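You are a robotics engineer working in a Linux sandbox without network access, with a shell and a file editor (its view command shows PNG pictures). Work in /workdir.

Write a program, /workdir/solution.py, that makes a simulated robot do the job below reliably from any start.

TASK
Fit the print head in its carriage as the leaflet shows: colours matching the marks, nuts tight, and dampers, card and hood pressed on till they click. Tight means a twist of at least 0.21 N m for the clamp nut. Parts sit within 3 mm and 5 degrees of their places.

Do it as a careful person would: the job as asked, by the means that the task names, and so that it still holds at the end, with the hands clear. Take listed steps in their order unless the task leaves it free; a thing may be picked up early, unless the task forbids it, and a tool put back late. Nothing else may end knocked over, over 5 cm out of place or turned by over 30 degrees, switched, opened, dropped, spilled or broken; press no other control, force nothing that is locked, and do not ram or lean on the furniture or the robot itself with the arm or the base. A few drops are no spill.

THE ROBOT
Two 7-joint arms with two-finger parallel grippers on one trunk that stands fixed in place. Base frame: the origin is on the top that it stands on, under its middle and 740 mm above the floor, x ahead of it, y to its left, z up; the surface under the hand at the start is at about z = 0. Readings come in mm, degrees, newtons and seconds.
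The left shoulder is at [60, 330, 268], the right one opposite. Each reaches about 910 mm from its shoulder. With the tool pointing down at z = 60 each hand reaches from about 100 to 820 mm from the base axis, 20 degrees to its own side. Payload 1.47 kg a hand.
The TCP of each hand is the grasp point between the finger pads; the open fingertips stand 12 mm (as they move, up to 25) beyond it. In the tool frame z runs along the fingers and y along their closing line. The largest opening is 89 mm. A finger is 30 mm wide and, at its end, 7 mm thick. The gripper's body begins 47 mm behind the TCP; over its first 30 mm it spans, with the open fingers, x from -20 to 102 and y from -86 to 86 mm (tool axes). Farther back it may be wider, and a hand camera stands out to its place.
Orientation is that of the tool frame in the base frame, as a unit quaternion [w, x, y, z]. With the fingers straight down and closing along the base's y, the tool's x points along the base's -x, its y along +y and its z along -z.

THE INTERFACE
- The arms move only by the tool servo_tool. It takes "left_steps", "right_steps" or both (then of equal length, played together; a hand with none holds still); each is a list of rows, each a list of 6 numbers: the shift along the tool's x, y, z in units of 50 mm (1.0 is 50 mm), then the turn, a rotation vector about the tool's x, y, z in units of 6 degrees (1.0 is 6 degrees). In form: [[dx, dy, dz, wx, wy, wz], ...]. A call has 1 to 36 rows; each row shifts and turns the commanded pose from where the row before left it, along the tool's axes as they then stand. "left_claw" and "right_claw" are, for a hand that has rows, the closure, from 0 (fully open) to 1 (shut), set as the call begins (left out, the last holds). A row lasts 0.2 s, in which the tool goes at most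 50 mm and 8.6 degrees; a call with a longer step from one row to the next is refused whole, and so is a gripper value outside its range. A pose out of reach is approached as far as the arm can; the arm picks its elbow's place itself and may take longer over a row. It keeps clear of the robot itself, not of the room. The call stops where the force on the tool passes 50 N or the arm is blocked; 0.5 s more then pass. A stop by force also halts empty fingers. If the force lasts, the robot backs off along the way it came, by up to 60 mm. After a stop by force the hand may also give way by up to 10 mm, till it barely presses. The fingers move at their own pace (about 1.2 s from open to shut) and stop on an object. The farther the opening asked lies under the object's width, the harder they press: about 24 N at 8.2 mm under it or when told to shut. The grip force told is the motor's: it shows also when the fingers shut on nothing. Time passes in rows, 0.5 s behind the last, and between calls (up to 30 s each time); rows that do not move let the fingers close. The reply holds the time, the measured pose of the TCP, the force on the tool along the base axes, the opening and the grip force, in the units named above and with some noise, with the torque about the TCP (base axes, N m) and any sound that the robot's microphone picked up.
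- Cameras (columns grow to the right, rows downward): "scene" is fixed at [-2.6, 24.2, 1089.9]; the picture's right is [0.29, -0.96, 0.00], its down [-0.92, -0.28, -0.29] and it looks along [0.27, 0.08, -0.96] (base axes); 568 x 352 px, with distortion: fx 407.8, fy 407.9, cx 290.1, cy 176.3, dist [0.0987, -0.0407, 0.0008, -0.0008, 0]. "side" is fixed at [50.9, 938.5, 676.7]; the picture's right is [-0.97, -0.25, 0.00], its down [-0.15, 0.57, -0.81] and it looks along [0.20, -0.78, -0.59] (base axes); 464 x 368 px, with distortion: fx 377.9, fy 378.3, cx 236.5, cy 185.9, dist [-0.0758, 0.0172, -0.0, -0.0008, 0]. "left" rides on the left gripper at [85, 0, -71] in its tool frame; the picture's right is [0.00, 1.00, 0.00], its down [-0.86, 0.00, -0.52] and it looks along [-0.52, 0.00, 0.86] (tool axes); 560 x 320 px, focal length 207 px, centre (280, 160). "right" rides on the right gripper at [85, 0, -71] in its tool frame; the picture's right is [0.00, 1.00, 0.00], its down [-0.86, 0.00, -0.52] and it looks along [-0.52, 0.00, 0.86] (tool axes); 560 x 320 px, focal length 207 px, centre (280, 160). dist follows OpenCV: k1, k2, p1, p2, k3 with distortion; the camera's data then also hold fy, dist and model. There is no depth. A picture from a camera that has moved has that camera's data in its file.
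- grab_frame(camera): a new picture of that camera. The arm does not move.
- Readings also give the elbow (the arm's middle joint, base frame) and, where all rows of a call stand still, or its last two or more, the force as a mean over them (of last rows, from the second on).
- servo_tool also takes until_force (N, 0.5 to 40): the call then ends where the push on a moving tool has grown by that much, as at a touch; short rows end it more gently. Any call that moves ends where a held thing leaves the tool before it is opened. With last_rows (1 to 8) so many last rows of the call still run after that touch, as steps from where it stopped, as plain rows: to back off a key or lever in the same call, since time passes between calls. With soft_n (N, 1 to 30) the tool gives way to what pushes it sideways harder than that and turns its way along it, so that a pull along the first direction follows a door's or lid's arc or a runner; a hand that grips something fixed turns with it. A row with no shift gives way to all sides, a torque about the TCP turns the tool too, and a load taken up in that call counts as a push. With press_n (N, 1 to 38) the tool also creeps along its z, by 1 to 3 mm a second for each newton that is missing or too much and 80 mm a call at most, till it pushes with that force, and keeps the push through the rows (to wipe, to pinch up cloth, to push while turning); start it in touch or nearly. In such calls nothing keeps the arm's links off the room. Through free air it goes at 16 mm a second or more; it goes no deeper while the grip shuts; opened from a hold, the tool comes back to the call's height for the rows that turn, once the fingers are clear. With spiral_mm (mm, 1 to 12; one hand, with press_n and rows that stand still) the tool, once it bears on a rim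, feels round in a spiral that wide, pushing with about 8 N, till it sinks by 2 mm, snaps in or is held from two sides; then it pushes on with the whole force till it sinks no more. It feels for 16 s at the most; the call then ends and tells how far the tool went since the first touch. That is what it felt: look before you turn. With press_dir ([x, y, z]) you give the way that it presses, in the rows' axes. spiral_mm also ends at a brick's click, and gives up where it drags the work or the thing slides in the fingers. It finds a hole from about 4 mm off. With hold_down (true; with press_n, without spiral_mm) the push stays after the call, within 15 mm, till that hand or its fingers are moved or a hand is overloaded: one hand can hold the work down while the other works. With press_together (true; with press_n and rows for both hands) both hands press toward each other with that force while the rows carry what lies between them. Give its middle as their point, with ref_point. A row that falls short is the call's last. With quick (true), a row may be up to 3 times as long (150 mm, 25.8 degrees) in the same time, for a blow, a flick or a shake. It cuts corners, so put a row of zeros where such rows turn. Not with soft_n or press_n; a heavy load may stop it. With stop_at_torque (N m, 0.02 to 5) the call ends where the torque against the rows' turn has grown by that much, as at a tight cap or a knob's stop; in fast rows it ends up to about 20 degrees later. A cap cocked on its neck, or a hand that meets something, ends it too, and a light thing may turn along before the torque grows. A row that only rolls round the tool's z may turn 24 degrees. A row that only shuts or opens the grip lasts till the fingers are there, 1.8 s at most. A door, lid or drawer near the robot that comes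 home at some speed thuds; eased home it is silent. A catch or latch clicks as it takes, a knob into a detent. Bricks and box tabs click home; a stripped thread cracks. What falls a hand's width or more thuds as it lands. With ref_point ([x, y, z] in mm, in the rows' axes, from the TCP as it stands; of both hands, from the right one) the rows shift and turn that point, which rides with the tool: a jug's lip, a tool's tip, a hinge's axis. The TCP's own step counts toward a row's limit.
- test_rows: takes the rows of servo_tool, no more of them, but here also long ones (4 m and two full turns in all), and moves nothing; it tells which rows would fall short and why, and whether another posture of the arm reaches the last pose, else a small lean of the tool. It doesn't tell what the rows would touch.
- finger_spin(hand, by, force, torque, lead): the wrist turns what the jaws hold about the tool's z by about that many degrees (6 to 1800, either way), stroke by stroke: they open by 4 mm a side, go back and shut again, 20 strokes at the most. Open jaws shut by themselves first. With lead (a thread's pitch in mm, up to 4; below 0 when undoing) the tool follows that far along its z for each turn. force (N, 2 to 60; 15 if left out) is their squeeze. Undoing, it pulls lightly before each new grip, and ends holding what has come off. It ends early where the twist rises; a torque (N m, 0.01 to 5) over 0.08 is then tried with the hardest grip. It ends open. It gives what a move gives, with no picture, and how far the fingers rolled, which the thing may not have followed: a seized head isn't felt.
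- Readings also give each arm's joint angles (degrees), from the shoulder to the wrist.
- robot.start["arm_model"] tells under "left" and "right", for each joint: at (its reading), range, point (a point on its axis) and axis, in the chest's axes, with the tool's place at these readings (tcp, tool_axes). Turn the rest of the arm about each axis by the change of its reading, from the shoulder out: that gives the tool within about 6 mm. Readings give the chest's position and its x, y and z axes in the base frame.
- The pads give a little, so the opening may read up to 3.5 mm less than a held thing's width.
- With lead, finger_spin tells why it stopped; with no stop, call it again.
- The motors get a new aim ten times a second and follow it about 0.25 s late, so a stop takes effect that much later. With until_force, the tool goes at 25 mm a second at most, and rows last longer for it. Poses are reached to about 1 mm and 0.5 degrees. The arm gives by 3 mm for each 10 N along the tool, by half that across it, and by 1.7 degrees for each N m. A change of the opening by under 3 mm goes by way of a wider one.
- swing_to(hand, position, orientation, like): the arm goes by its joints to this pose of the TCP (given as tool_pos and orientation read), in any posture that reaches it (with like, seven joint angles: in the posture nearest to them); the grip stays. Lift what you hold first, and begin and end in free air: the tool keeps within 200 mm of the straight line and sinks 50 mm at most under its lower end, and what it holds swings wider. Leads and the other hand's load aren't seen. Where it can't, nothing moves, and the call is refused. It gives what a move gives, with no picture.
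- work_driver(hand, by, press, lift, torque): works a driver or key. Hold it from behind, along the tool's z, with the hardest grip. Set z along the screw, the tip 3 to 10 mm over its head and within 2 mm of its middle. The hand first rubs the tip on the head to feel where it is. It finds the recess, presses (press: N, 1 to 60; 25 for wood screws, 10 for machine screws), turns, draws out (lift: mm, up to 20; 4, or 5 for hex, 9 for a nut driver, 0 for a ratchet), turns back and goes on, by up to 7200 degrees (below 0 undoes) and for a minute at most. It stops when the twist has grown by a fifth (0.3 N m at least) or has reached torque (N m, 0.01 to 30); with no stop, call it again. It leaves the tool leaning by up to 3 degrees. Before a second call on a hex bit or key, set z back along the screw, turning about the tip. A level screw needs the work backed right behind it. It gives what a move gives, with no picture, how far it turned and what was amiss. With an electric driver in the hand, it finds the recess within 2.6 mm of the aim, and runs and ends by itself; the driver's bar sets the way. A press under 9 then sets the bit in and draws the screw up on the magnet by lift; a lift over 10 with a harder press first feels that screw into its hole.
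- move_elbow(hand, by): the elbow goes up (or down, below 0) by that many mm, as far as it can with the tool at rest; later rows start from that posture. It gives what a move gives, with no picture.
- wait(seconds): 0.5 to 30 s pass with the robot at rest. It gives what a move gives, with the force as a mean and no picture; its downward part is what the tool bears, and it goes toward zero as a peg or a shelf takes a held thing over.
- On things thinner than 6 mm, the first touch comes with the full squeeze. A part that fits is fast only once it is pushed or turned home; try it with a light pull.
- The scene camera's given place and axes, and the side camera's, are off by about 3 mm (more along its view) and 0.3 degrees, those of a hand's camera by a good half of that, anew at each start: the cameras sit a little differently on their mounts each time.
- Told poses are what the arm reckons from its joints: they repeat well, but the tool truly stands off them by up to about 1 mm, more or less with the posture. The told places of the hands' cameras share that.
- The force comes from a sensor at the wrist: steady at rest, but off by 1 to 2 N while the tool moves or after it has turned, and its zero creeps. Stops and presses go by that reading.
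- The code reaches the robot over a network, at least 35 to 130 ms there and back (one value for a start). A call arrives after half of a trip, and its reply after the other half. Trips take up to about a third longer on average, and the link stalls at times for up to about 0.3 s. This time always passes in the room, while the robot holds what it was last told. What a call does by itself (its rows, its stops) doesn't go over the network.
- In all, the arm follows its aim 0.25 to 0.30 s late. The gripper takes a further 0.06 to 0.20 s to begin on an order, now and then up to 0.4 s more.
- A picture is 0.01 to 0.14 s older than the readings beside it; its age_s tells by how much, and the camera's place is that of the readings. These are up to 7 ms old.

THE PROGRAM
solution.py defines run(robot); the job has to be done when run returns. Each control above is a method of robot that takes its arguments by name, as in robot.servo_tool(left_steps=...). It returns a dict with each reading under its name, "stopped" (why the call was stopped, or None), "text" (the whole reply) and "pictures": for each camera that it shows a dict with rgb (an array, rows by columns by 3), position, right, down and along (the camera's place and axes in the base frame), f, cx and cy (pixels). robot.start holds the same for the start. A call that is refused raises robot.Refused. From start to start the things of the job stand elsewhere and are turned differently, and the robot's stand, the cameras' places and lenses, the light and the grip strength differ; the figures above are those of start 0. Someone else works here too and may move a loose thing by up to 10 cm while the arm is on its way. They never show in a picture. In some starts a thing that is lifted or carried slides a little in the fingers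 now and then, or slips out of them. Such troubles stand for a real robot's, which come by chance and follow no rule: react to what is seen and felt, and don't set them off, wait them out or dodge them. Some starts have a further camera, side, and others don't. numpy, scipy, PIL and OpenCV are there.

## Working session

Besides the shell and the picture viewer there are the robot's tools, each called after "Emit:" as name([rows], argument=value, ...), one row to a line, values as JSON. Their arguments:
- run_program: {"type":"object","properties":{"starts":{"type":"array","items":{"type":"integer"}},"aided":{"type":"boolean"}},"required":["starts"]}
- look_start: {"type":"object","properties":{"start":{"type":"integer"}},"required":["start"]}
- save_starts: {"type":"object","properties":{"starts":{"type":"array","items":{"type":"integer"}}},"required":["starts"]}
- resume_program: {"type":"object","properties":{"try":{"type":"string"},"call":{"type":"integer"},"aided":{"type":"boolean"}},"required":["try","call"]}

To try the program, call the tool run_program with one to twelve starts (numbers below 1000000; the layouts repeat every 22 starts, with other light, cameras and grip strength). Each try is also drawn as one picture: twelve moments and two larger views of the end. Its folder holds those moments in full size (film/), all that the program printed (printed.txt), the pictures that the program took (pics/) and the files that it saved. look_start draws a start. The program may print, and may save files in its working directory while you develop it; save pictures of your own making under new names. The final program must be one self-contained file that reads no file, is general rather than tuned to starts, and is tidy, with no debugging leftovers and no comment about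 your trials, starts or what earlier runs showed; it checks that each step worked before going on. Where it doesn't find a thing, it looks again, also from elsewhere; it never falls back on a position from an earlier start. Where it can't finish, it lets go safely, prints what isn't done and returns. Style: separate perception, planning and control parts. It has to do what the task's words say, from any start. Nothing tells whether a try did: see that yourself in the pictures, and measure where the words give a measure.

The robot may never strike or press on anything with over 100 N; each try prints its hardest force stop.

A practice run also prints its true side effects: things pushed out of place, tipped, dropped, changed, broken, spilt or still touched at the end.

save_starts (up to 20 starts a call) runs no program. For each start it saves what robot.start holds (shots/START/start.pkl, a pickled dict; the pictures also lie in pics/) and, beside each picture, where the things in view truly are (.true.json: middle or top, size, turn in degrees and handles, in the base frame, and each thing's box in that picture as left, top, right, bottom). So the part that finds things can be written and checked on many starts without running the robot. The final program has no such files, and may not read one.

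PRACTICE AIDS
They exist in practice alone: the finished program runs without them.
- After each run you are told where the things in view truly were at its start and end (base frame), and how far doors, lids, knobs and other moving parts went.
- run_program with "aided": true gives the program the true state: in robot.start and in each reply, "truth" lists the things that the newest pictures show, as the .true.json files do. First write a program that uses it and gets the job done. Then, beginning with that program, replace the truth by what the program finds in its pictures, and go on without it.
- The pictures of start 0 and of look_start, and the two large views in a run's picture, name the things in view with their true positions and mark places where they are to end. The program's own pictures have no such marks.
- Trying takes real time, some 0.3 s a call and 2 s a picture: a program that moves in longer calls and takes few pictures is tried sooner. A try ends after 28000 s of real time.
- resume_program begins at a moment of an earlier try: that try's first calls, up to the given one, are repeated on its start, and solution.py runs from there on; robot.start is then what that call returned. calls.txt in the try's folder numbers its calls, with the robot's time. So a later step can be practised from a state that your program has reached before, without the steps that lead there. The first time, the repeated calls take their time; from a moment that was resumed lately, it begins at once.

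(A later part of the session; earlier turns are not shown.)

View /workdir/runs/015_start107/film.png

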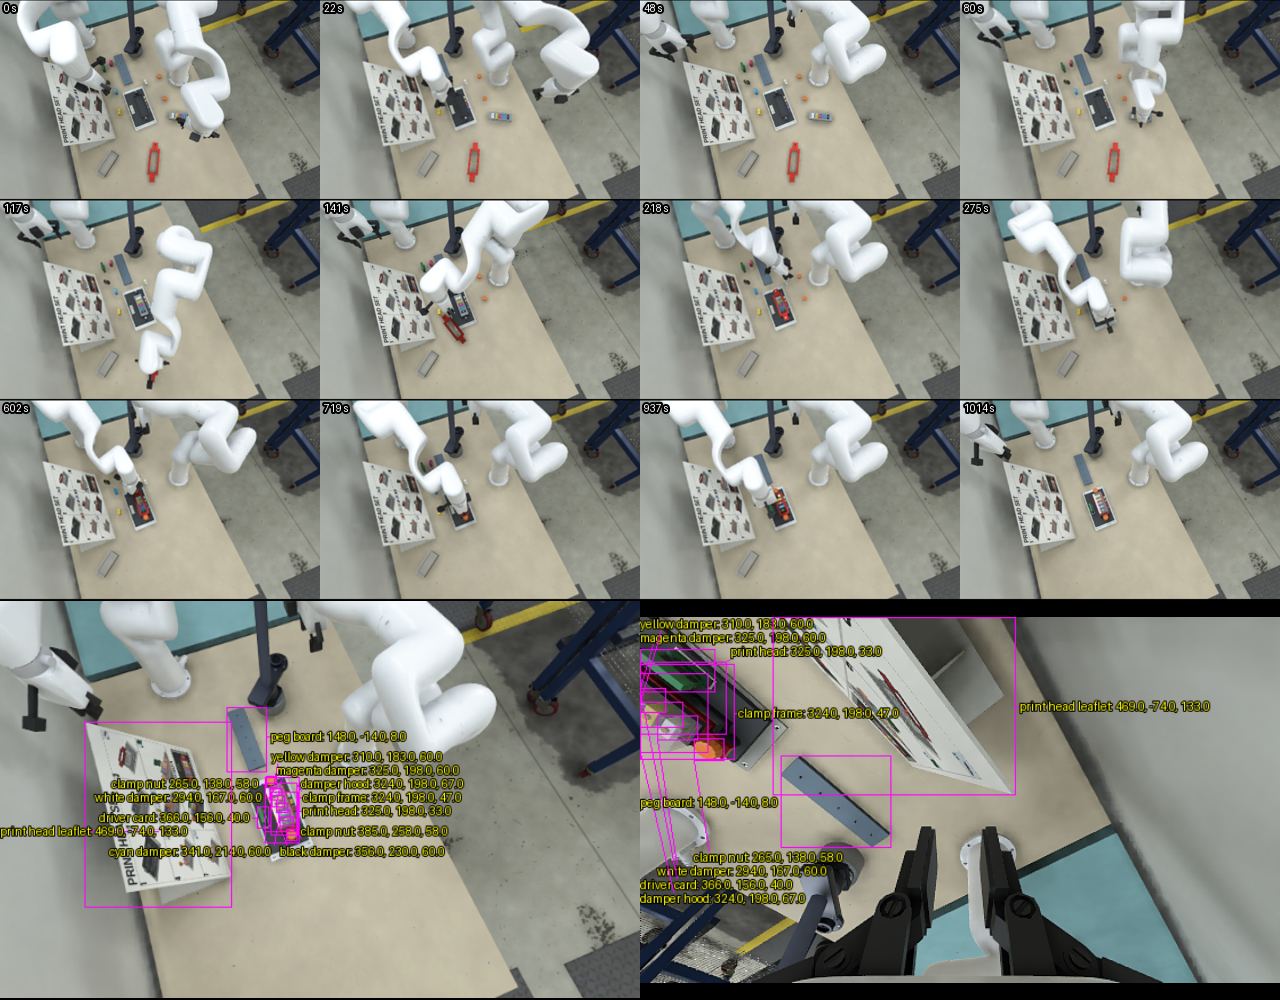

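Emit:
run_program(starts=[90,92,93,94,95,118,98,104,105,108,109,123])

```text
start 90: the program ran to its end; ended at 1010 s after 451 calls; force stops 0; side effects: none; picture: runs/016_start90/film.png
truly, at the start (base frame, mm): print head middle [132.0, -135.0, 17.0], turned 57.0 degrees; clamp frame middle [181.0, 143.0, 7.0], turned -112.0 degrees; clamp nut middle [763.0, -354.0, 10.0], turned 156.0 degrees; clamp nut middle [323.0, -286.0, 10.0], turned -114.0 degrees; black damper middle [515.0, -286.0, 20.0], turned 136.0 degrees; cyan damper middle [471.0, -111.0, 20.0], turned 38.0 degrees; magenta damper middle [540.0, -310.0, 7.0], turned 46.0 degrees; yellow damper middle [563.0, -295.0, 20.0], turned 46.0 degrees; white damper middle [576.0, -387.0, 15.0], turned 117.0 degrees; driver card middle [549.0, -171.0, 23.0], turned 38.0 degrees; damper hood middle [350.0, 93.0, 19.0], turned -143.0 degrees; print head leaflet middle [658.0, -22.0, 133.0], turned -44.0 degrees; peg board middle [530.0, -429.0, 8.0], turned -63.0 degrees
truly, at the end (base frame, mm): print head middle [368.0, -170.0, 33.0], turned -45.0 degrees; clamp frame middle [368.0, -169.0, 47.0], turned -45.0 degrees; clamp nut middle [428.0, -230.0, 58.0], turned -166.0 degrees; clamp nut middle [308.0, -109.0, 58.0], turned -117.0 degrees; black damper middle [337.0, -139.0, 60.0], turned 135.0 degrees; cyan damper middle [353.0, -154.0, 60.0], turned 135.0 degrees; magenta damper middle [368.0, -170.0, 60.0], turned -45.0 degrees; yellow damper middle [384.0, -185.0, 60.0], turned 135.0 degrees; white damper middle [399.0, -201.0, 60.0], turned -45.0 degrees; driver card middle [409.0, -128.0, 40.0], turned -45.0 degrees; damper hood middle [368.0, -169.0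, 67.0], turned 135.0 degrees
All parts are fitted.
heard snap|pop|snap|snap|snap|snap|snap|snap|snap
mishaps 0 real 1264 cpu 89

start 92: the program ran to its end; ended at 969 s after 427 calls; force stops 0; side effects: none; picture: runs/016_start92/film.png
truly, at the start (base frame, mm): print head middle [193.0, 406.0, 17.0], turned 148.0 degrees; clamp frame middle [338.0, 469.0, 7.0], turned -108.0 degrees; clamp nut middle [277.0, -181.0, 10.0], turned -139.0 degrees; clamp nut middle [439.0, 0.0, 10.0], turned -19.0 degrees; black damper middle [382.0, 80.0, 20.0], turned 72.0 degrees; cyan damper middle [179.0, 175.0, 20.0], turned -84.0 degrees; magenta damper middle [194.0, 35.0, 20.0], turned 75.0 degrees; yellow damper middle [469.0, 202.0, 20.0], turned 124.0 degrees; white damper middle [469.0, 63.0, 20.0], turned 169.0 degrees; driver card middle [481.0, -78.0, 23.0], turned -115.0 degrees; damper hood middle [542.0, 428.0, 19.0], turned -169.0 degrees; print head leaflet middle [629.0, 53.0, 133.0], turned -91.0 degrees; peg board middle [365.0, -55.0, 8.0], turned -90.0 degrees
truly, at the end (base frame, mm): print head middle [340.0, 220.0, 33.0], turned -90.0 degrees; clamp frame middle [341.0, 219.0, 47.0], turned -90.0 degrees; clamp nut middle [340.0, 135.0, 58.0], turned -80.0 degrees; clamp nut middle [340.0, 305.0, 58.0], turned -19.0 degrees; black damper middle [340.0, 264.0, 60.0], turned 90.0 degrees; cyan damper middle [340.0, 242.0, 60.0], turned -90.0 degrees; magenta damper middle [340.0, 220.0, 60.0], turned 90.0 degrees; yellow damper middle [340.0, 198.0, 60.0], turned 90.0 degrees; white damper middle [340.0, 176.0, 60.0], turned -90.0 degrees; driver card middle [398.0, 220.0, 40.0], turned -89.0 degrees; damper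 hood middle [341.0, 219.0, 67.0], turned 90.0 degrees; peg board middle [365.0, -55.0, 8.0], turned -90.0 degrees
Trying again: the fingers missed the nut 2.
All parts are fitted.
heard snap|snap|snap|snap|snap|snap|snap
mishaps 1 real 1216 cpu 78

start 93: the program ran to its end; ended at 911 s after 396 calls; force stops 0; side effects: none; picture: runs/016_start93/film.png
truly, at the start (base frame, mm): print head middle [107.0, -50.0, 17.0], turned 54.0 degrees; clamp frame middle [251.0, 42.0, 7.0], turned -56.0 degrees; clamp nut middle [296.0, -321.0, 10.0], turned 135.0 degrees; clamp nut middle [605.0, -229.0, 10.0], turned 102.0 degrees; black damper middle [353.0, -294.0, 20.0], turned 46.0 degrees; cyan damper middle [516.0, -164.0, 20.0], turned 62.0 degrees; magenta damper middle [710.0, -301.0, 20.0], turned 30.0 degrees; yellow damper middle [570.0, -177.0, 20.0], turned 170.0 degrees; white damper middle [365.0, -418.0, 20.0], turned 138.0 degrees; driver card middle [272.0, -257.0, 23.0], turned -115.0 degrees; damper hood middle [183.0, -236.0, 19.0], turned -151.0 degrees; print head leaflet middle [676.0, -56.0, 133.0], turned -45.0 degrees; peg board middle [580.0, -346.0, 8.0], turned -45.0 degrees
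truly, at the end (base frame, mm): print head middle [368.0, -170.0, 33.0], turned -45.0 degrees; clamp frame middle [368.0, -170.0, 47.0], turned -45.0 degrees; clamp nut middle [428.0, -230.0, 58.0], turned 115.0 degrees; clamp nut middle [308.0, -109.0, 58.0], turned 152.0 degrees; black damper middle [337.0, -139.0, 60.0], turned 136.0 degrees; cyan damper middle [353.0, -154.0, 60.0], turned 135.0 degrees; magenta damper middle [368.0, -170.0, 60.0], turned 135.0 degrees; yellow damper middle [384.0, -185.0, 60.0], turned 135.0 degrees; white damper middle [399.0, -201.0, 60.0], turned 135.0 degrees; driver card middle [409.0, -128.0, 39.0], turned -45.0 degrees; damper hood middle [368.0, -170.0, 67.0], turned 135.0 degrees
All parts are fitted.
heard snap|snap|snap|snap|snap|snap|snap
mishaps 0 real 1158 cpu 82

start 94: the program ran to its end; ended at 956 s after 422 calls; force stops 0; side effects: none; picture: runs/016_start94/film.png
truly, at the start (base frame, mm): print head middle [282.0, 357.0, 17.0], turned 53.0 degrees; clamp frame middle [543.0, 387.0, 7.0], turned -130.0 degrees; clamp nut middle [396.0, 105.0, 10.0], turned 93.0 degrees; clamp nut middle [137.0, 212.0, 10.0], turned 69.0 degrees; black damper middle [270.0, -150.0, 20.0], turned -123.0 degrees; cyan damper middle [183.0, -83.0, 20.0], turned -96.0 degrees; magenta damper middle [59.0, -149.0, 20.0], turned -61.0 degrees; yellow damper middle [211.0, 284.0, 20.0], turned 14.0 degrees; white damper middle [328.0, 20.0, 20.0], turned 154.0 degrees; driver card middle [258.0, -20.0, 23.0], turned -152.0 degrees; damper hood middle [653.0, 318.0, 19.0], turned 53.0 degrees; print head leaflet middle [521.0, 13.0, 133.0], turned -131.0 degrees
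truly, at the end (base frame, mm): print head middle [325.0, 198.0, 33.0], turned -135.0 degrees; clamp frame middle [326.0, 198.0, 47.0], turned -135.0 degrees; clamp nut middle [265.0, 138.0, 58.0], turned 55.0 degrees; clamp nut middle [385.0, 258.0, 58.0], turned 144.0 degrees; black damper middle [356.0, 229.0, 60.0], turned -135.0 degrees; cyan damper middle [341.0, 213.0, 60.0], turned -134.0 degrees; magenta damper middle [325.0, 198.0, 60.0], turned -135.0 degrees; yellow damper middle [310.0, 182.0, 60.0], turned 45.0 degrees; white damper middle [294.0, 167.0, 60.0], turned -135.0 degrees; driver card middle [366.0, 157.0, 39.0], turned -135.0 degrees; damper hood middle [326.0, 198.0, 67.0], turned 45.0 degrees; peg board middle [148.0, -14.0, 8.0], turned -135.0 degrees; print head leaflet middle [521.0, 13.0, 133.0], turned -131.0 degrees
Trying again: the fingers met something on the way to the head.
All parts are fitted.
heard snap|snap|snap|snap|snap|snap|snap
mishaps 1 real 1209 cpu 95

start 95: the program ran to its end; ended at 1081 s after 489 calls; force stops 0; side effects: none; picture: runs/016_start95/film.png
truly, at the start (base frame, mm): print head middle [220.0, 384.0, 17.0], turned 53.0 degrees; clamp frame middle [255.0, 622.0, 7.0], turned 112.0 degrees; clamp nut middle [213.0, 247.0, 10.0], turned 111.0 degrees; clamp nut middle [233.0, 193.0, 10.0], turned 25.0 degrees; black damper middle [230.0, 60.0, 20.0], turned 167.0 degrees; cyan damper middle [454.0, 378.0, 20.0], turned 116.0 degrees; magenta damper middle [511.0, -211.0, 20.0], turned 97.0 degrees; yellow damper middle [453.0, 95.0, 7.0], turned 161.0 degrees; white damper middle [485.0, 75.0, 20.0], turned -103.0 degrees; driver card middle [181.0, 100.0, 23.0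], turned -128.0 degrees; damper hood middle [468.0, 481.0, 19.0], turned -60.0 degrees; peg board middle [365.0, -55.0, 8.0], turned -90.0 degrees; print head leaflet middle [638.0, 96.0, 133.0], turned -86.0 degrees
truly, at the end (base frame, mm): print head middle [340.0, 219.0, 33.0], turned -90.0 degrees; clamp frame middle [341.0, 220.0, 47.0], turned 90.0 degrees; clamp nut middle [340.0, 135.0, 58.0], turned 100.0 degrees; clamp nut middle [340.0, 305.0, 58.0], turned 47.0 degrees; black damper middle [340.0, 263.0, 60.0], turned 90.0 degrees; cyan damper middle [340.0, 241.0, 60.0], turned 90.0 degrees; magenta damper middle [340.0, 219.0, 60.0], turned 90.0 degrees; yellow damper middle [340.0, 197.0, 60.0], turned 90.0 degrees; white damper middle [340.0, 175.0, 60.0], turned -90.0 degrees; driver card middle [399.0, 220.0, 39.0], turned -90.0 degrees; damper hood middle [341.0, 220.0, 67.0], turned -90.0 degrees
Trying again: swing_to was refused: it found no way there; nothing moved.
All parts are fitted.
heard snap|snap|snap|snap|snap|snap|snap
mishaps 2 real 1310 cpu 96

start 118: the simulator could not run this start; take another

start 98: the program ran to its end; ended at 983 s after 452 calls; force stops 0; side effects: none; picture: runs/016_start98/film.png
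truly, at the start (base frame, mm): print head middle [195.0, 382.0, 17.0], turned -154.0 degrees; clamp frame middle [352.0, 478.0, 7.0], turned -84.0 degrees; clamp nut middle [504.0, -84.0, 10.0], turned 121.0 degrees; clamp nut middle [184.0, 218.0, 10.0], turned -91.0 degrees; black damper middle [152.0, 89.0, 20.0], turned -50.0 degrees; cyan damper middle [136.0, 164.0, 20.0], turned 143.0 degrees; magenta damper middle [162.0, -128.0, 20.0], turned 32.0 degrees; yellow damper middle [463.0, 94.0, 20.0], turned -18.0 degrees; white damper middle [483.0, 249.0, 20.0], turned 100.0 degrees; driver card middle [476.0, -163.0, 23.0], turned -47.0 degrees; damper hood middle [517.0, 518.0, 19.0], turned -140.0 degrees; peg board middle [365.0, -55.0, 8.0], turned -90.0 degrees; print head leaflet middle [658.0, 101.0, 133.0], turned -92.0 degrees
truly, at the end (base frame, mm): print head middle [340.0, 220.0, 33.0], turned -90.0 degrees; clamp frame middle [340.0, 221.0, 47.0], turned -90.0 degrees; clamp nut middle [340.0, 305.0, 58.0], turned 18.0 degrees; clamp nut middle [340.0, 135.0, 58.0], turned -102.0 degrees; black damper middle [341.0, 264.0, 60.0], turned -90.0 degrees; cyan damper middle [340.0, 242.0, 60.0], turned 89.0 degrees; magenta damper middle [340.0, 220.0, 60.0], turned -90.0 degrees; yellow damper middle [340.0, 198.0, 60.0], turned 91.0 degrees; white damper middle [340.0, 176.0, 60.0], turned 90.0 degrees; driver card middle [398.0, 220.0, 40.0], turned -90.0 degrees; damper hood middle [340.0, 221.0, 67.0], turned 90.0 degrees; peg board middle [365.0, -55.0, 8.0], turned -90.0 degrees
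Trying again: the head is crooked in the fingers.
Trying again: the fingers met something on the way to the frame.
Trying again: the white is crooked in the fingers.
All parts are fitted.
heard snap|snap|snap|snap|snap|snap|snap
mishaps 3 real 1212 cpu 79

start 104: the program ran to its end; ended at 890 s after 381 calls; force stops 0; side effects: none; picture: runs/016_start104/film.png
truly, at the start (base frame, mm): print head middle [233.0, 499.0, 17.0], turned 10.0 degrees; clamp frame middle [392.0, 467.0, 7.0], turned -120.0 degrees; clamp nut middle [236.0, -6.0, 10.0], turned -4.0 degrees; clamp nut middle [148.0, 140.0, 10.0], turned 166.0 degrees; black damper middle [315.0, 89.0, 24.0], turned -162.0 degrees; cyan damper middle [166.0, 90.0, 20.0], turned 95.0 degrees; magenta damper middle [459.0, 50.0, 20.0], turned 97.0 degrees; yellow damper middle [275.0, 200.0, 23.0], turned 80.0 degrees; white damper middle [467.0, 140.0, 20.0], turned 69.0 degrees; driver card middle [460.0, -85.0, 23.0], turned -179.0 degrees; damper hood middle [599.0, 421.0, 19.0], turned 94.0 degrees; peg board middle [365.0, -55.0, 8.0], turned -90.0 degrees; print head leaflet middle [622.0, 86.0, 133.0], turned -94.0 degrees
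truly, at the end (base frame, mm): print head middle [340.0, 219.0, 33.0], turned -90.0 degrees; clamp frame middle [340.0, 220.0, 47.0], turned -90.0 degrees; clamp nut middle [340.0, 135.0, 58.0], turned -34.0 degrees; clamp nut middle [340.0, 305.0, 58.0], turned 167.0 degrees; black damper middle [340.0, 263.0, 60.0], turned -90.0 degrees; cyan damper middle [340.0, 241.0, 60.0], turned 90.0 degrees; magenta damper middle [340.0, 219.0, 60.0], turned 90.0 degrees; yellow damper middle [340.0, 197.0, 60.0], turned 90.0 degrees; white damper middle [340.0, 175.0, 60.0], turned 90.0 degrees; driver card middle [398.0, 220.0, 40.0], turned 90.0 degrees; damper hood middle [340.0, 220.0, 67.0], turned 90.0 degrees; peg board middle [365.0, -55.0, 8.0], turned -90.0 degrees
All parts are fitted.
heard snap|snap|snap|snap|snap|snap|snap
mishaps 0 real 1189 cpu 76

start 105: the program ran to its end; ended at 926 s after 416 calls; force stops 0; side effects: none; picture: runs/016_start105/film.png
truly, at the start (base frame, mm): print head middle [332.0, 413.0, 17.0], turned -125.0 degrees; clamp frame middle [515.0, 365.0, 7.0], turned -139.0 degrees; clamp nut middle [178.0, -154.0, 10.0], turned -133.0 degrees; clamp nut middle [238.0, -76.0, 10.0], turned -138.0 degrees; black damper middle [170.0, 271.0, 20.0], turned 159.0 degrees; cyan damper middle [504.0, 188.0, 20.0], turned -58.0 degrees; magenta damper middle [189.0, 44.0, 30.0], turned 171.0 degrees; yellow damper middle [306.0, 305.0, 20.0], turned 125.0 degrees; white damper middle [468.0, 164.0, 20.0], turned -149.0 degrees; driver card middle [31.0, 140.0, 23.0], turned -105.0 degrees; damper hood middle [610.0, 246.0, 19.0], turned 112.0 degrees; print head leaflet middle [503.0, -45.0, 133.0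], turned -130.0 degrees
truly, at the end (base frame, mm): print head middle [325.0, 198.0, 33.0], turned -135.0 degrees; clamp frame middle [326.0, 198.0, 47.0], turned -135.0 degrees; clamp nut middle [265.0, 138.0, 58.0], turned -122.0 degrees; clamp nut middle [385.0, 258.0, 58.0], turned -132.0 degrees; black damper middle [357.0, 229.0, 60.0], turned -135.0 degrees; cyan damper middle [341.0, 213.0, 60.0], turned -135.0 degrees; magenta damper middle [325.0, 198.0, 60.0], turned -135.0 degrees; yellow damper middle [310.0, 182.0, 60.0], turned 45.0 degrees; white damper middle [294.0, 167.0, 60.0], turned -135.0 degrees; driver card middle [366.0, 157.0, 39.0], turned -135.0 degrees; damper hood middle [326.0, 198.0, 67.0], turned 45.0 degrees; print head leaflet middle [503.0, -45.0, 133.0], turned -130.0 degrees; peg board middle [115.0, -31.0, 8.0], turned -129.0 degrees
Trying again: the head is not where it was.
All parts are fitted.
heard snap|snap|snap|snap|snap|snap|snap
mishaps 1 real 1204 cpu 91

start 108: the program ran to its end; ended at 928 s after 398 calls; force stops 0; side effects: none; picture: runs/016_start108/film.png
truly, at the start (base frame, mm): print head middle [98.0, -199.0, 17.0], turned 106.0 degrees; clamp frame middle [191.0, 168.0, 7.0], turned 116.0 degrees; clamp nut middle [351.0, -300.0, 10.0], turned -21.0 degrees; clamp nut middle [587.0, -504.0, 10.0], turned 117.0 degrees; black damper middle [529.0, -123.0, 20.0], turned 153.0 degrees; cyan damper middle [271.0, -222.0, 20.0], turned -18.0 degrees; magenta damper middle [459.0, -100.0, 20.0], turned 92.0 degrees; yellow damper middle [765.0, -304.0, 20.0], turned -70.0 degrees; white damper middle [585.0, -222.0, 20.0], turned 166.0 degrees; driver card middle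 [299.0, -400.0, 23.0], turned -50.0 degrees; damper hood middle [169.0, -69.0, 19.0], turned 7.0 degrees; print head leaflet middle [592.0, 57.0, 133.0], turned -44.0 degrees; peg board middle [580.0, -346.0, 8.0], turned -45.0 degrees
truly, at the end (base frame, mm): print head middle [368.0, -169.0, 33.0], turned -45.0 degrees; clamp frame middle [368.0, -170.0, 47.0], turned 135.0 degrees; clamp nut middle [308.0, -109.0, 58.0], turned -6.0 degrees; clamp nut middle [428.0, -230.0, 58.0], turned 154.0 degrees; black damper middle [337.0, -138.0, 60.0], turned -45.0 degrees; cyan damper middle [352.0, -154.0, 60.0], turned -45.0 degrees; magenta damper middle [368.0, -169.0, 60.0], turned 135.0 degrees; yellow damper middle [383.0, -185.0, 60.0], turned 135.0 degrees; white damper middle [399.0, -200.0, 60.0], turned 135.0 degrees; driver card middle [409.0, -129.0, 39.0], turned -45.0 degrees; damper hood middle [368.0, -170.0, 67.0], turned -45.0 degrees
Trying again: a swing was stopped: stopped (right hand): the held thing left the tool; the commanded pose is now the measured one.
All parts are fitted.
heard snap|snap|snap|thud|snap|snap|snap|snap
mishaps 1 real 1171 cpu 78

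start 109: the program ran to its end; ended at 879 s after 379 calls; force stops 0; side effects: none; picture: runs/016_start109/film.png
truly, at the start (base frame, mm): print head middle [180.0, -84.0, 17.0], turned 107.0 degrees; clamp frame middle [138.0, 136.0, 7.0], turned 1.0 degrees; clamp nut middle [553.0, -164.0, 10.0], turned -125.0 degrees; clamp nut middle [434.0, -426.0, 10.0], turned 108.0 degrees; black damper middle [273.0, -333.0, 20.0], turned -7.0 degrees; cyan damper middle [631.0, -284.0, 20.0], turned 168.0 degrees; magenta damper middle [649.0, -320.0, 20.0], turned 143.0 degrees; yellow damper middle [486.0, -114.0, 20.0], turned -130.0 degrees; white damper middle [609.0, -482.0, 20.0], turned 8.0 degrees; driver card middle [510.0, -371.0, 23.0], turned 132.0 degrees; damper hood middle [247.0, -254.0, 19.0], turned 33.0 degrees; print head leaflet middle [649.0, -61.0, 133.0], turned -42.0 degrees
truly, at the end (base frame, mm): print head middle [368.0, -170.0, 33.0], turned -45.0 degrees; clamp frame middle [369.0, -170.0, 47.0], turned -45.0 degrees; clamp nut middle [308.0, -110.0, 58.0], turned -85.0 degrees; clamp nut middle [428.0, -230.0, 58.0], turned 117.0 degrees; black damper middle [337.0, -139.0, 60.0], turned -45.0 degrees; cyan damper middle [352.0, -154.0, 60.0], turned -45.0 degrees; magenta damper middle [368.0, -170.0, 60.0], turned 135.0 degrees; yellow damper middle [384.0, -186.0, 60.0], turned -45.0 degrees; white damper middle [399.0, -201.0, 60.0], turned -45.0 degrees; driver card middle [409.0, -128.0, 39.0], turned 135.0 degrees; damper hood middle [369.0, -170.0, 67.0], turned -45.0 degrees
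All parts are fitted.
heard snap|snap|pop|snap|snap|snap|snap|snap|snap
mishaps 0 real 1168 cpu 75

start 123: the program ran to its end; ended at 1085 s after 465 calls; force stops 0; side effects: none; picture: runs/016_start123/film.png
truly, at the start (base frame, mm): print head middle [239.0, 389.0, 17.0], turned -78.0 degrees; clamp frame middle [604.0, 436.0, 7.0], turned 50.0 degrees; clamp nut middle [493.0, 183.0, 10.0], turned 107.0 degrees; clamp nut middle [176.0, 284.0, 10.0], turned -112.0 degrees; black damper middle [315.0, -4.0, 20.0], turned 153.0 degrees; cyan damper middle [313.0, 290.0, 9.0], turned 135.0 degrees; magenta damper middle [130.0, 194.0, 20.0], turned 126.0 degrees; yellow damper middle [273.0, 52.0, 10.0], turned 45.0 degrees; white damper middle [282.0, -69.0, 20.0], turned -131.0 degrees; driver card middle [41.0, 119.0, 23.0], turned 27.0 degrees; damper hood middle [422.0, 510.0, 19.0], turned -137.0 degrees; print head leaflet middle [544.0, -9.0, 133.0], turned -138.0 degrees; peg board middle [148.0, -14.0, 8.0], turned -135.0 degrees
truly, at the end (base frame, mm): print head middle [325.0, 198.0, 33.0], turned -135.0 degrees; clamp frame middle [325.0, 198.0, 47.0], turned 45.0 degrees; clamp nut middle [385.0, 258.0, 58.0], turned 119.0 degrees; clamp nut middle [265.0, 138.0, 58.0], turned -124.0 degrees; black damper middle [357.0, 229.0, 60.0], turned -135.0 degrees; cyan damper middle [341.0, 213.0, 60.0], turned -135.0 degrees; magenta damper middle [325.0, 198.0, 60.0], turned -135.0 degrees; yellow damper middle [310.0, 182.0, 60.0], turned 45.0 degrees; white damper middle [294.0, 167.0, 60.0], turned -134.0 degrees; driver card middle [366.0, 157.0, 39.0], turned 45.0 degrees; damper hood middle [325.0, 198.0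, 67.0], turned -135.0 degrees; print head leaflet middle [544.0, -9.0, 133.0], turned -138.0 degrees; peg board middle [148.0, -14.0, 8.0], turned -135.0 degrees
All parts are fitted.
heard snap|snap|snap|snap|snap|snap|snap
mishaps 0 real 1383 cpu 95
```

```bash
cd /workdir; grep -n "peg board" runs/016_start105/trace.txt | head -5; grep -rh -A12 '"peg board"' shots/17/ --include=*.true.json | tr -d '\n ' | cut -c1-400; echo; for s in 94 98; do echo == $s; grep -n "met something" -B8 -A22 runs/016_start$s/trace.txt | grep -v "judged" | cut -c1-230; done; echo == 95; grep -n "REFUSED" -B4 -A3 runs/016_start95/trace.txt | grep -v judged | cut -c1-230
```

```text
32: = find_anywhere peg board (112.7,-31.5,8.0)y50.7t0.0 L0.73 S0.77 M0.71 

== 94
58-  #42 servo l {'left_claw': 0.33} t74 p(299.0,366.1,116.6) F(-0.6,0.6,-0.2) op60.1 
59-  #43 swing l  t76 p(284.8,361.3,96.4) F(-0.6,0.3,0.3) op60.1 q(-10,-40,3,174,2,46,44)
60-  #45 pic left
62-  = follow head (282.7,357.7,16.5)y53.6t0.0 
63-  #47 servo l {'until_force': 5.0} t80 p(285.8,361.4,44.9) F(0.3,0.2,1.4) op60.1  stopped in row 13 (left hand): TOUCH
64-  #48 servo l {'left_claw': 0.33} t81 p(285.8,361.4,45.0) F(0.4,0.3,1.2) op60.1 
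65-  #49 servo l {'until_force': 15.0} t84 p(285.1,361.2,96.3) F(0.0,0.0,0.1) op60.1 
66:  !! take Mishap the fingers met something on the way to the head
67-> advance head
68- > locate head
69-  #50 swing l  t85 p(298.7,366.7,116.3) F(-0.2,0.1,0.1) op60.1 q(-10,-39,2,170,2,49,20)
70-  #51 servo l {'left_claw': 0.0} t86 p(298.8,366.8,116.4) F(-0.2,-0.2,-0.1) op88.9 
71-  #53 pic left
72-  #54 swing l  t90 p(291.8,341.1,116.3) F(-0.5,-0.3,-0.1) op88.9 q(-3,-42,1,172,1,51,-63)
73-  #56 pic left
76-  = examine yellow (211.4,283.4,19.9)y13.8t0.0 L0.82 S0.84 M0.75 
83-  = examine head (301.5,388.8,23.8)y52.8t100.8 L0.39 S0.23 M0.28 
== 98
186-  #102 servo l {'left_claw': 0.19} t166 p(360.2,495.3,106.6) F(-0.1,0.1,0.0) op72.4 
187-  #103 swing l  t168 p(351.4,477.8,82.4) F(0.2,-0.2,0.0) op72.4 q(7,-14,-36,156,-15,36,80)
188-  #105 pic left
190-  = follow frame (351.4,477.2,6.4)y95.2t0.0 
191-  #107 servo l {'until_force': 5.0} t172 p(351.5,477.7,29.8) F(-0.8,-0.2,2.0) op72.4  stopped in row 13 (left hand): TOUCH
192-  #108 servo l {'left_claw': 0.19} t173 p(351.8,477.8,30.0) F(-0.8,-0.1,1.8) op72.4 
193-  #109 servo l {'until_force': 15.0} t176 p(350.7,477.6,81.9) F(0.0,-0.2,-0.3) op72.4 
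194:  !! take Mishap the fingers met something on the way to the frame
195-> advance frame
196- > locate frame
197-  #110 swing l  t178 p(351.5,496.4,106.8) F(-0.2,-0.1,-0.1) op72.4 q(-31,-14,1,154,0,40,60)
198-  #111 servo l {'left_claw': 0.0} t179 p(351.4,496.4,106.6) F(-0.1,-0.2,-0.1) op88.4 
199-  #113 pic left
200-  #114 swing l  t182 p(369.2,478.1,106.4) F(0.4,0.4,0.3) op88.4 q(-17,-13,-9,153,-3,40,-23)
201-  #116 pic left
208-  = examine frame (404.3,517.9,6.4)y-89.8t0.0 L0.40 S0.12 M0.18 
215-  = examine frame (410.4,519.2,6.4)y96.2t0.0 L0.90 S0.65 M0.63 
216- = next_move frame plan[frame left c4.3 lean0/0 g(5.0,0.0,22.8) op72/68] 
== 95
611-  #305 servo r {'right_claw': 1.0} t806 p(469.6,-344.6,29.8) F(-0.1,0.0,0.2) op30.0 
612-  #307 pic right
614- #308 servo r {'until_force': 15.0} t810 p(469.9,-344.6,86.2) F(0.2,-0.1,-0.6) op30.0  H=24.0 held(14.0,0.0,45.2)(0.0,-45.1,0.0)
615: #309 swing_to REFUSED it found no way there; nothing moved
616- #310 swing r  t813 p(511.8,-239.1,102.3) F(0.1,-0.2,0.1) op30.0 q(109,60,-86,152,136,44,-88)
617: #311 swing_to REFUSED it found no way there; nothing moved
618- #312 swing r  t814 p(520.4,-180.0,107.4) F(0.0,0.1,0.2) op30.0 q(112,62,-85,148,136,45,-86)
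619: #313 swing_to REFUSED it found no way there; nothing moved
620- #314 swing r  t815 p(521.6,-149.0,108.5) F(-0.1,0.1,0.1) op30.0 q(114,62,-84,146,136,45,-86)
621: #315 swing_to REFUSED it found no way there; nothing moved
622- !! travel swing_to was refused: it found no way there; nothing moved
623- #316 servo r {'until_force': 15.0} t817 p(522.5,-149.1,109.5) F(-0.1,0.1,0.2) op30.0  H=51.0 held(14.0,0.0,45.2)(0.0,-45.1,0.0)
624- #317 swing r  t819 p(427.9,-343.0,72.3) F(0.2,0.0,-0.6) op30.0 q(112,55,-88,167,141,41,-94)
--
641-  #322 servo r {'right_claw': 0.48} t828 p(469.1,-345.0,29.6) F(-0.1,0.2,0.3) op45.9 
642-  #323 servo r {'until_force': 15.0} t831 p(427.2,-344.2,71.7) F(0.2,-0.2,-0.5) op45.9 
643-> advance yellow
644- > locate yellow
645:  #324 swing_to REFUSED it found no way there; nothing moved
646-  #325 swing r  t834 p(461.2,-274.3,83.8) F(0.3,0.0,0.0) op45.9 q(115,57,-87,161,142,42,-93)
647:  #326 swing_to REFUSED it found no way there; nothing moved
648-  #327 swing r  t835 p(472.6,-236.1,88.7) F(0.3,0.1,0.0) op45.9 q(117,59,-86,159,142,44,-91)
649:  #328 swing_to REFUSED it found no way there; nothing moved
650-  #329 swing r  t836 p(475.9,-218.0,91.2) F(0.4,-0.1,0.4) op45.9 q(118,61,-86,158,141,45,-90)
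651:  #330 swing_to REFUSED it found no way there; nothing moved
652-  !! travel swing_to was refused: it found no way there; nothing moved
653-  #331 swing r  t839 p(537.3,-56.1,200.4) F(0.3,0.0,0.8) op45.9 q(118,63,-96,137,118,50,-80)
654-  #332 swing r  t840 p(445.1,100.7,178.7) F(-0.1,0.3,2.4) op45.9 q(115,41,-84,123,95,59,-52)
```

```bash
cd /workdir; export OMP_NUM_THREADS=1 OPENBLAS_NUM_THREADS=1; cat dev/ref2.py | head -40; cat dev/ref3.py | head -40; grep -n "next_move\|> advance" runs/016_start95/trace.txt | cut -c1-200 | tail -22; sed -n 596,612p runs/016_start95/trace.txt | grep -v judged| cut -c1-200;  sed -n 654,700p runs/016_start95/trace.txt | grep -v judged| cut -c1-200
```

```text
exec(open('/workdir/dev/lib.py').read()); load_src('39')
for f in sorted(glob.glob('/workdir/runs/'+sys.argv[1]+'/rec.pkl')):
    st,calls=pickle.load(open(f,'rb')); rd=dict(st); K=linkages(st); last=None
    for n,(name,k,r) in enumerate(calls,1):
        if name=='swing_to' and isinstance(r,str):
            h=k['hand']; o='left' if h=='right' else 'right'; q=np.array(k['like'])
            A=K[h].bodies(q,rd[h+'_opening']); B=K[o].bodies(np.array(rd[o+'_joint angles']),rd[o+'_opening'])
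            pr=min((round(Boxes([a]).gap(Boxes([b]),200)),i,j) for i,a in enumerate(A) for j,b in enumerate(B))
            ps=min((round(Boxes([a]).gap(Boxes([b]),200)),i+6,j) for i,a in enumerate(A[6:]) for j,b in enumerate(A[:4]))
            pp=min((round(Boxes([a]).gap(Boxes([b]),200)),i,j) for i,a in enumerate(A) for j,b in enumerate(POLE))
            print(f.split('/')[-2][9:],n,h[0],np.round(rd[h+'_joint angles']).astype(int),'->',q.round().astype(int),'other',pr,'self',ps,'pole',pp,r[:18])
        if not isinstance(r,str): rd.update({a:b for a,b in r.items() if a!='pictures'})
print(K['left'].limits)
exec(open('/workdir/dev/lib.py').read()); load_src('39')
import collections
T=collections.defaultdict(list)
for f in sorted(glob.glob('/workdir/runs/01[03-9]*/rec.pkl')):
    st,calls=pickle.load(open(f,'rb')); rd=dict(st); K=linkages(st); seen=set()
    for n,(name,k,r) in enumerate(calls,1):
        if name=='swing_to':
            h=k['hand']; o='left' if h=='right' else 'right'; q=np.array(k['like']); ref=isinstance(r,str)
            off=not ref and np.abs(q-r[h+'_joint angles']).max()>8
            if tuple(q.round()) not in seen:
                seen.add(tuple(q.round()))
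                A=K[h].bodies(q,rd[h+'_opening']); B=K[o].bodies(np.array(rd[o+'_joint angles']),rd[o+'_opening'])
                m='R' if ref else 'o' if off else ''
                if Boxes(A[6:]).gap(Boxes(A[:4]),60)<60:
                    ps=min((round(Boxes([a]).gap(Boxes([b]),200)),i+6,j) for i,a in enumerate(A[6:]) for j,b in enumerate(A[:4])); T['self',ps[1:]].append((ps[0],m))
                if Boxes(A[2:]).gap(Boxes(B),50)<50:
                    ps=min((round(Boxes([a]).gap(Boxes([b]),200)),i,j) for i,a in enumerate(A) for j,b in enumerate(B)); T['other',ps[1:]].append((ps[0],m))
                if Boxes(A[2:]).gap(Boxes(POLE),40)<40:
                    ps=min((round(Boxes([a]).gap(Boxes([b]),200)),i,j) for i,a in enumerate(A) for j,b in enumerate(POLE)); T['pole',ps[1:]].append((ps[0],m))
                if q[5]<22: T['q6',0].append((round(q[5]),m+'/%d'%q[4]))
        if not isinstance(r,str): rd.update({a:b for a,b in r.items() if a!='pictures'})
for k in sorted(T,key=str): print(k,' '.join(f'{g}{m}' for g,m in sorted(set(T[k])) if k[0]!='q6' or abs(int(m.split('/')[1]))>40))
259:> advance nut 2
269: = next_move nut 2 plan[nut 2 right c7.9 lean0/0 g(0.0,0.0,30.0) op44/40] 
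328:> advance black
342: = next_move black plan[black right c2.0 lean0/0 g(0.0,0.0,45.0) op30/26] 
395:> advance cyan
411: = next_move cyan plan[cyan left c3.6 lean0/0 g(5.0,0.0,41.7) op46/42] 
464:> advance magenta
475: = next_move magenta plan[magenta right c3.3 lean0/0 g(5.0,0.0,41.7) op46/42] 
528:> advance yellow
552: = next_move yellow plan[yellow right c5.4 lean0/0 g(-18.9,0.0,18.0) op46/42] [4s]
585:> advance yellow
599: = next_move yellow plan[yellow right c19.6 lean45/45 g(-22.9,0.0,40.9) op46/42] 
643:> advance yellow
672: = next_move yellow plan[yellow left c19.4 lean60/30 g(-19.7,0.0,42.1) op46/42] 
710:> advance yellow
720: = next_move yellow plan[yellow left c3.2 lean0/0 g(-5.0,0.0,41.7) op46/42] 
774:> advance white
788: = next_move white plan[white left c4.7 lean0/0 g(-5.0,0.0,41.7) op46/42] 
841:> advance card
851: = next_move card plan[card left c2.8 lean0/0 g(0.0,0.0,52.1) op28/24] 
907:> advance hood
917: = next_move hood plan[hood left c1.3 lean0/0 g(0.0,0.0,32.8) op65/61] 
  = examine yellow (490.9,-344.5,7.0)y176.2t90.0 L0.78 S0.62 M0.61 
 = next_move yellow plan[yellow right c19.6 lean45/45 g(-22.9,0.0,40.9) op46/42] 
 > take 
  #295 servo r {'right_claw': 0.48} t789 p(492.2,-363.3,106.6) F(1.0,0.2,-0.2) op45.9 
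  #296 swing r  t794 p(542.3,-247.7,148.1) F(0.6,0.1,1.2) op45.9 q(39,11,-40,122,38,55,24)
  #297 swing r  t796 p(598.5,-81.2,291.3) F(0.3,-0.5,2.3) op45.9 q(70,17,-65,109,74,66,-37)
  #298 swing r  t797 p(556.4,-165.5,137.1) F(0.0,-0.4,1.3) op45.9 q(94,30,-83,137,107,44,-64)
  #299 swing r  t799 p(435.3,-363.4,122.9) F(0.3,-0.3,-0.7) op45.9 q(119,51,-100,166,140,28,-83)
  #300 swing r  t800 p(427.2,-344.1,72.1) F(0.4,-0.3,-0.9) op45.9 q(112,55,-88,167,141,41,-94)
  #302 pic right
  = follow yellow (490.8,-344.5,7.0)y174.5t90.0 
  #304 servo r {'until_force': 5.0} t804 p(469.7,-344.5,29.6) F(0.0,0.0,0.0) op45.9 
  #305 servo r {'right_claw': 1.0} t806 p(469.6,-344.6,29.8) F(-0.1,0.0,0.2) op30.0 
  #307 pic right
  #332 swing r  t840 p(445.1,100.7,178.7) F(-0.1,0.3,2.4) op45.9 q(115,41,-84,123,95,59,-52)
  #333 swing r  t842 p(330.2,188.2,271.7) F(0.0,0.1,3.3) op45.9 q(112,25,-74,109,77,74,-24)
  #334 swing r  t845 p(480.8,-104.7,118.4) F(-0.2,0.4,1.9) op45.9 q(50,16,-32,120,38,59,2)
  #335 swing r  t847 p(507.0,-354.5,107.3) F(0.1,0.3,0.4) op45.9 q(-11,6,8,131,-1,43,28)
  #336 servo r {'right_claw': 0.0} t848 p(507.1,-354.2,107.2) F(0.0,0.3,0.3) op88.8 
  #338 pic right
  #339 swing r  t851 p(209.6,-590.5,326.6) F(0.8,0.3,0.7) op88.8 q(-60,-35,-0,132,-0,83,28)
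  #340 swing l  t853 p(66.0,108.4,314.5) F(-0.4,-0.1,0.4) op88.4 q(85,-52,2,143,2,89,55)
  #341 swing l  t855 p(221.9,-169.9,309.3) F(-0.6,-0.2,-0.2) op88.4 q(70,-1,2,108,2,60,69)
  #342 swing l  t857 p(486.5,-298.8,98.7) F(-0.9,-0.5,0.4) op88.4 q(55,50,1,73,2,32,84)
  #344 pic left
  = examine yellow (490.7,-344.2,7.0)y150.1t90.0 L0.86 S0.78 M0.71 
 = next_move yellow plan[yellow left c19.4 lean60/30 g(-19.7,0.0,42.1) op46/42] 
 > take 
  #345 swing r  t861 p(268.2,-405.7,313.7) F(0.2,-0.1,0.5) op88.8 q(-20,-52,-0,143,-0,89,28)
  #346 servo l {'left_claw': 0.48} t863 p(486.1,-298.8,98.4) F(-0.9,-0.3,0.1) op46.2 
  #347 swing l  t866 p(485.2,-299.3,133.2) F(-0.8,-0.2,-0.1) op46.2 q(55,47,1,73,2,35,84)
  #348 swing l  t868 p(341.4,-241.0,78.0) F(0.3,0.1,0.7) op46.2 q(73,46,2,78,-37,66,63)
  #349 swing l  t870 p(415.8,-344.8,91.5) F(-0.3,0.1,0.2) op46.2 q(84,66,-17,55,-53,58,108)
  #350 swing l  t870 p(416.3,-344.5,56.5) F(-0.4,0.2,0.5) op46.2 q(79,70,-7,52,-63,61,112)
  #352 pic left
  = follow yellow (490.9,-343.8,7.0)y155.5t90.0 
  #354 servo l {'until_force': 5.0} t875 p(468.4,-344.2,27.2) F(0.3,-0.1,0.3) op46.2 
  #355 servo l {'left_claw': 1.0} t876 p(468.0,-343.7,26.4) F(0.1,0.3,0.3) op30.0 
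  #357 pic left
 #358 servo l {'until_force': 15.0} t881 p(467.7,-344.5,82.2) F(0.3,-0.4,0.1) op30.0  H=23.4 held(5.3,-0.1,46.7)(0.0,-29.9,0.0)
 #359 swing l  t882 p(500.0,-284.6,79.8) F(0.5,0.0,-0.1) op30.0 q(69,66,-5,52,-56,63,98)
 #360 swing l  t885 p(553.9,46.6,282.7) F(0.7,-0.4,-0.2) op30.0 q(41,16,-1,92,-28,73,51)
 #361 swing l  t887 p(350.1,251.1,326.5) F(-0.1,-0.1,-0.1) op30.0 q(15,-35,0,132,0,83,4)
 #362 swing l  t890 p(416.9,629.4,99.3) F(-0.4,-0.9,-0.3) op30.0 q(-42,32,1,94,2,84,4)
 = bring  None 
 > set_down 
  #364 pic left
```

```bash
cd /workdir; export OMP_NUM_THREADS=1 OPENBLAS_NUM_THREADS=1; python3 dev/ref2.py '01[56]*'; python3 dev/ref3.py | cut -c1-260
```

```text
101 327 r [ 39  11  11 122  24  62  36] -> [  30   16   27  139   81   52 -148] other (139, 7, 0) self (197, 6, 2) pole (46, 8, 0) it found no way th
95 309 r [104  54 -89 159 135  41 -92] -> [115  64 -84 144 136  45 -85] other (36, 3, 8) self (200, 6, 0) pole (14, 3, 1) it found no way th
95 311 r [109  60 -86 152 136  44 -88] -> [115  64 -84 144 136  45 -85] other (36, 3, 8) self (200, 6, 0) pole (14, 3, 1) it found no way th
95 313 r [112  62 -85 148 136  45 -86] -> [115  64 -84 144 136  45 -85] other (36, 3, 8) self (200, 6, 0) pole (14, 3, 1) it found no way th
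95 315 r [114  62 -84 146 136  45 -86] -> [115  64 -84 144 136  45 -85] other (36, 3, 8) self (200, 6, 0) pole (14, 3, 1) it found no way th
95 324 r [112  56 -88 167 141  42 -93] -> [119  62 -85 156 142  45 -89] other (42, 3, 8) self (134, 6, 1) pole (14, 3, 1) it found no way th
95 326 r [115  57 -87 161 142  42 -93] -> [119  62 -85 156 142  45 -89] other (42, 3, 8) self (134, 6, 1) pole (14, 3, 1) it found no way th
95 328 r [117  59 -86 159 142  44 -91] -> [119  62 -85 156 142  45 -89] other (42, 3, 8) self (134, 6, 1) pole (14, 3, 1) it found no way th
95 330 r [118  61 -86 158 141  45 -90] -> [119  62 -85 156 142  45 -89] other (42, 3, 8) self (134, 6, 1) pole (14, 3, 1) it found no way th
[[-175. -116. -175.   -3. -175.    5. -175.]
 [ 175.  118.  175.  181.  175.  178.  175.]]
('other', (0, 8)) 20
('other', (1, 8)) 14
('other', (2, 8)) -25R -8R 1 9 11 12 15 19 20 22 24 26 32 33 34 37 48
('other', (3, 8)) 36R 38 39 42 42R 43 44 45
('other', (4, 5)) 48
('other', (4, 8)) 18 27 29 33 34 38 45 46 50
('other', (5, 2)) 15 21
('other', (5, 6)) 37
('other', (5, 8)) 10 19 25 29 30 36 46
('other', (6, 1)) 21 31
('other', (6, 2)) -34R -18R -11R 16 17 30 31 36 39 41 42 45 46 48
('other', (6, 7)) 23 33
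('other', (6, 8)) 16 18 21o 25 26 27 28 29 30 31 33 35 36 37 38 38o 39 40 42 45 46 48 49
('other', (7, 0)) 45 48
('other', (7, 1)) 32R 47
('other', (7, 4)) 29
('other', (7, 5)) 33
('other', (7, 6)) 23 24 27 30 32 38 40 42
('other', (7, 8)) 39o
('other', (8, 0)) 11 12 13 15 16 17 18 19 20 21 22 23 26 28 30 31 32 33 34 35 36 37 38 39 40 41 42 43 44 46 49
('other', (8, 1)) 15 19 21 22 23 24 25 26 27 28 29 30 31 32 34 35 36 40 42 42o 45 49
('other', (8, 2)) -41R -30R -23R -21R -20R -16R -14R -13 -13R -11R -10 -9R -7R -6R -3 -2R -1 0 0R 2 2R 3 5R 6 7R 8 8R 9 11 12 13 14 15 16 17 18 19 20 21 22 23 24 25 26 27 28 29 30 31 32 33 34 35 36 37 38 38o 39o 40 41 42 43 45 45o 47 48 49 50
('other', (8, 5)) 36 44 46 48
('other', (8, 6)) 19 24 30 39 40 42
('other', (8, 8)) 18o 21o 43 47 48
('pole', (3, 1)) 14 14R 17 19 20 24 27 28
('pole', (4, 1)) 22 27 29 34 37
('pole', (5, 1)) 14 16o 22 29 31 37
('pole', (6, 1)) 21 23 26 26o 29 35 38 39 40
('pole', (7, 0)) 16 19 21 22 23 24 25 26 27 27o 28 29 30 31 32 32o 33 35 36 38 39
('pole', (7, 1)) 29 36
('pole', (8, 0)) 17 18 21 23 24 27 28 29 29o 30 31 32 34 35 36 37 38 39 40
('pole', (8, 1)) 13 14 16 17 18o 19 21 22 23 25 26 27 30 31 32 33 34 35 36 37 37o 38 39 40
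('q6', 0) -77/-154 -67/77 -65/60 -61R/64 -60R/-164 -54/126 -53/-148 -52/144 -52/155 -52/157 -51/151 -51/153 -51/158 -51R/156 -50/154 -50/156 -48/133 -47/143 -47/158 -46/139 -46/147 -45/-141 -45/142 -45/147 -45/153 -44/-142 -44/-155 -44/150 -44/154 -44/156 -43/
('self', (6, 1)) 21 27 29 30 31 32 33 38 39 42 43 44 49 50 51 52 53 57
('self', (6, 2)) 23 44 59
('self', (7, 0)) 4R 6R 7 7R 14 15 24 25 29 31 56 60
('self', (7, 1)) 13R 23 25 26 29 33 35 42 53 54 57
('self', (7, 2)) 14
('self', (8, 0)) 5R 6 15 15R 19 21 25 26 34 46 48 49 50 51 52 56 57 58 59 60
('self', (8, 1)) 13 16 17 20 26 27 27R 28 29 42 43 44 45 46 47 48 50 51 52 53 54 55 56 57 58 59 60 60o
('self', (8, 2)) -16R -3 13 28 31
```

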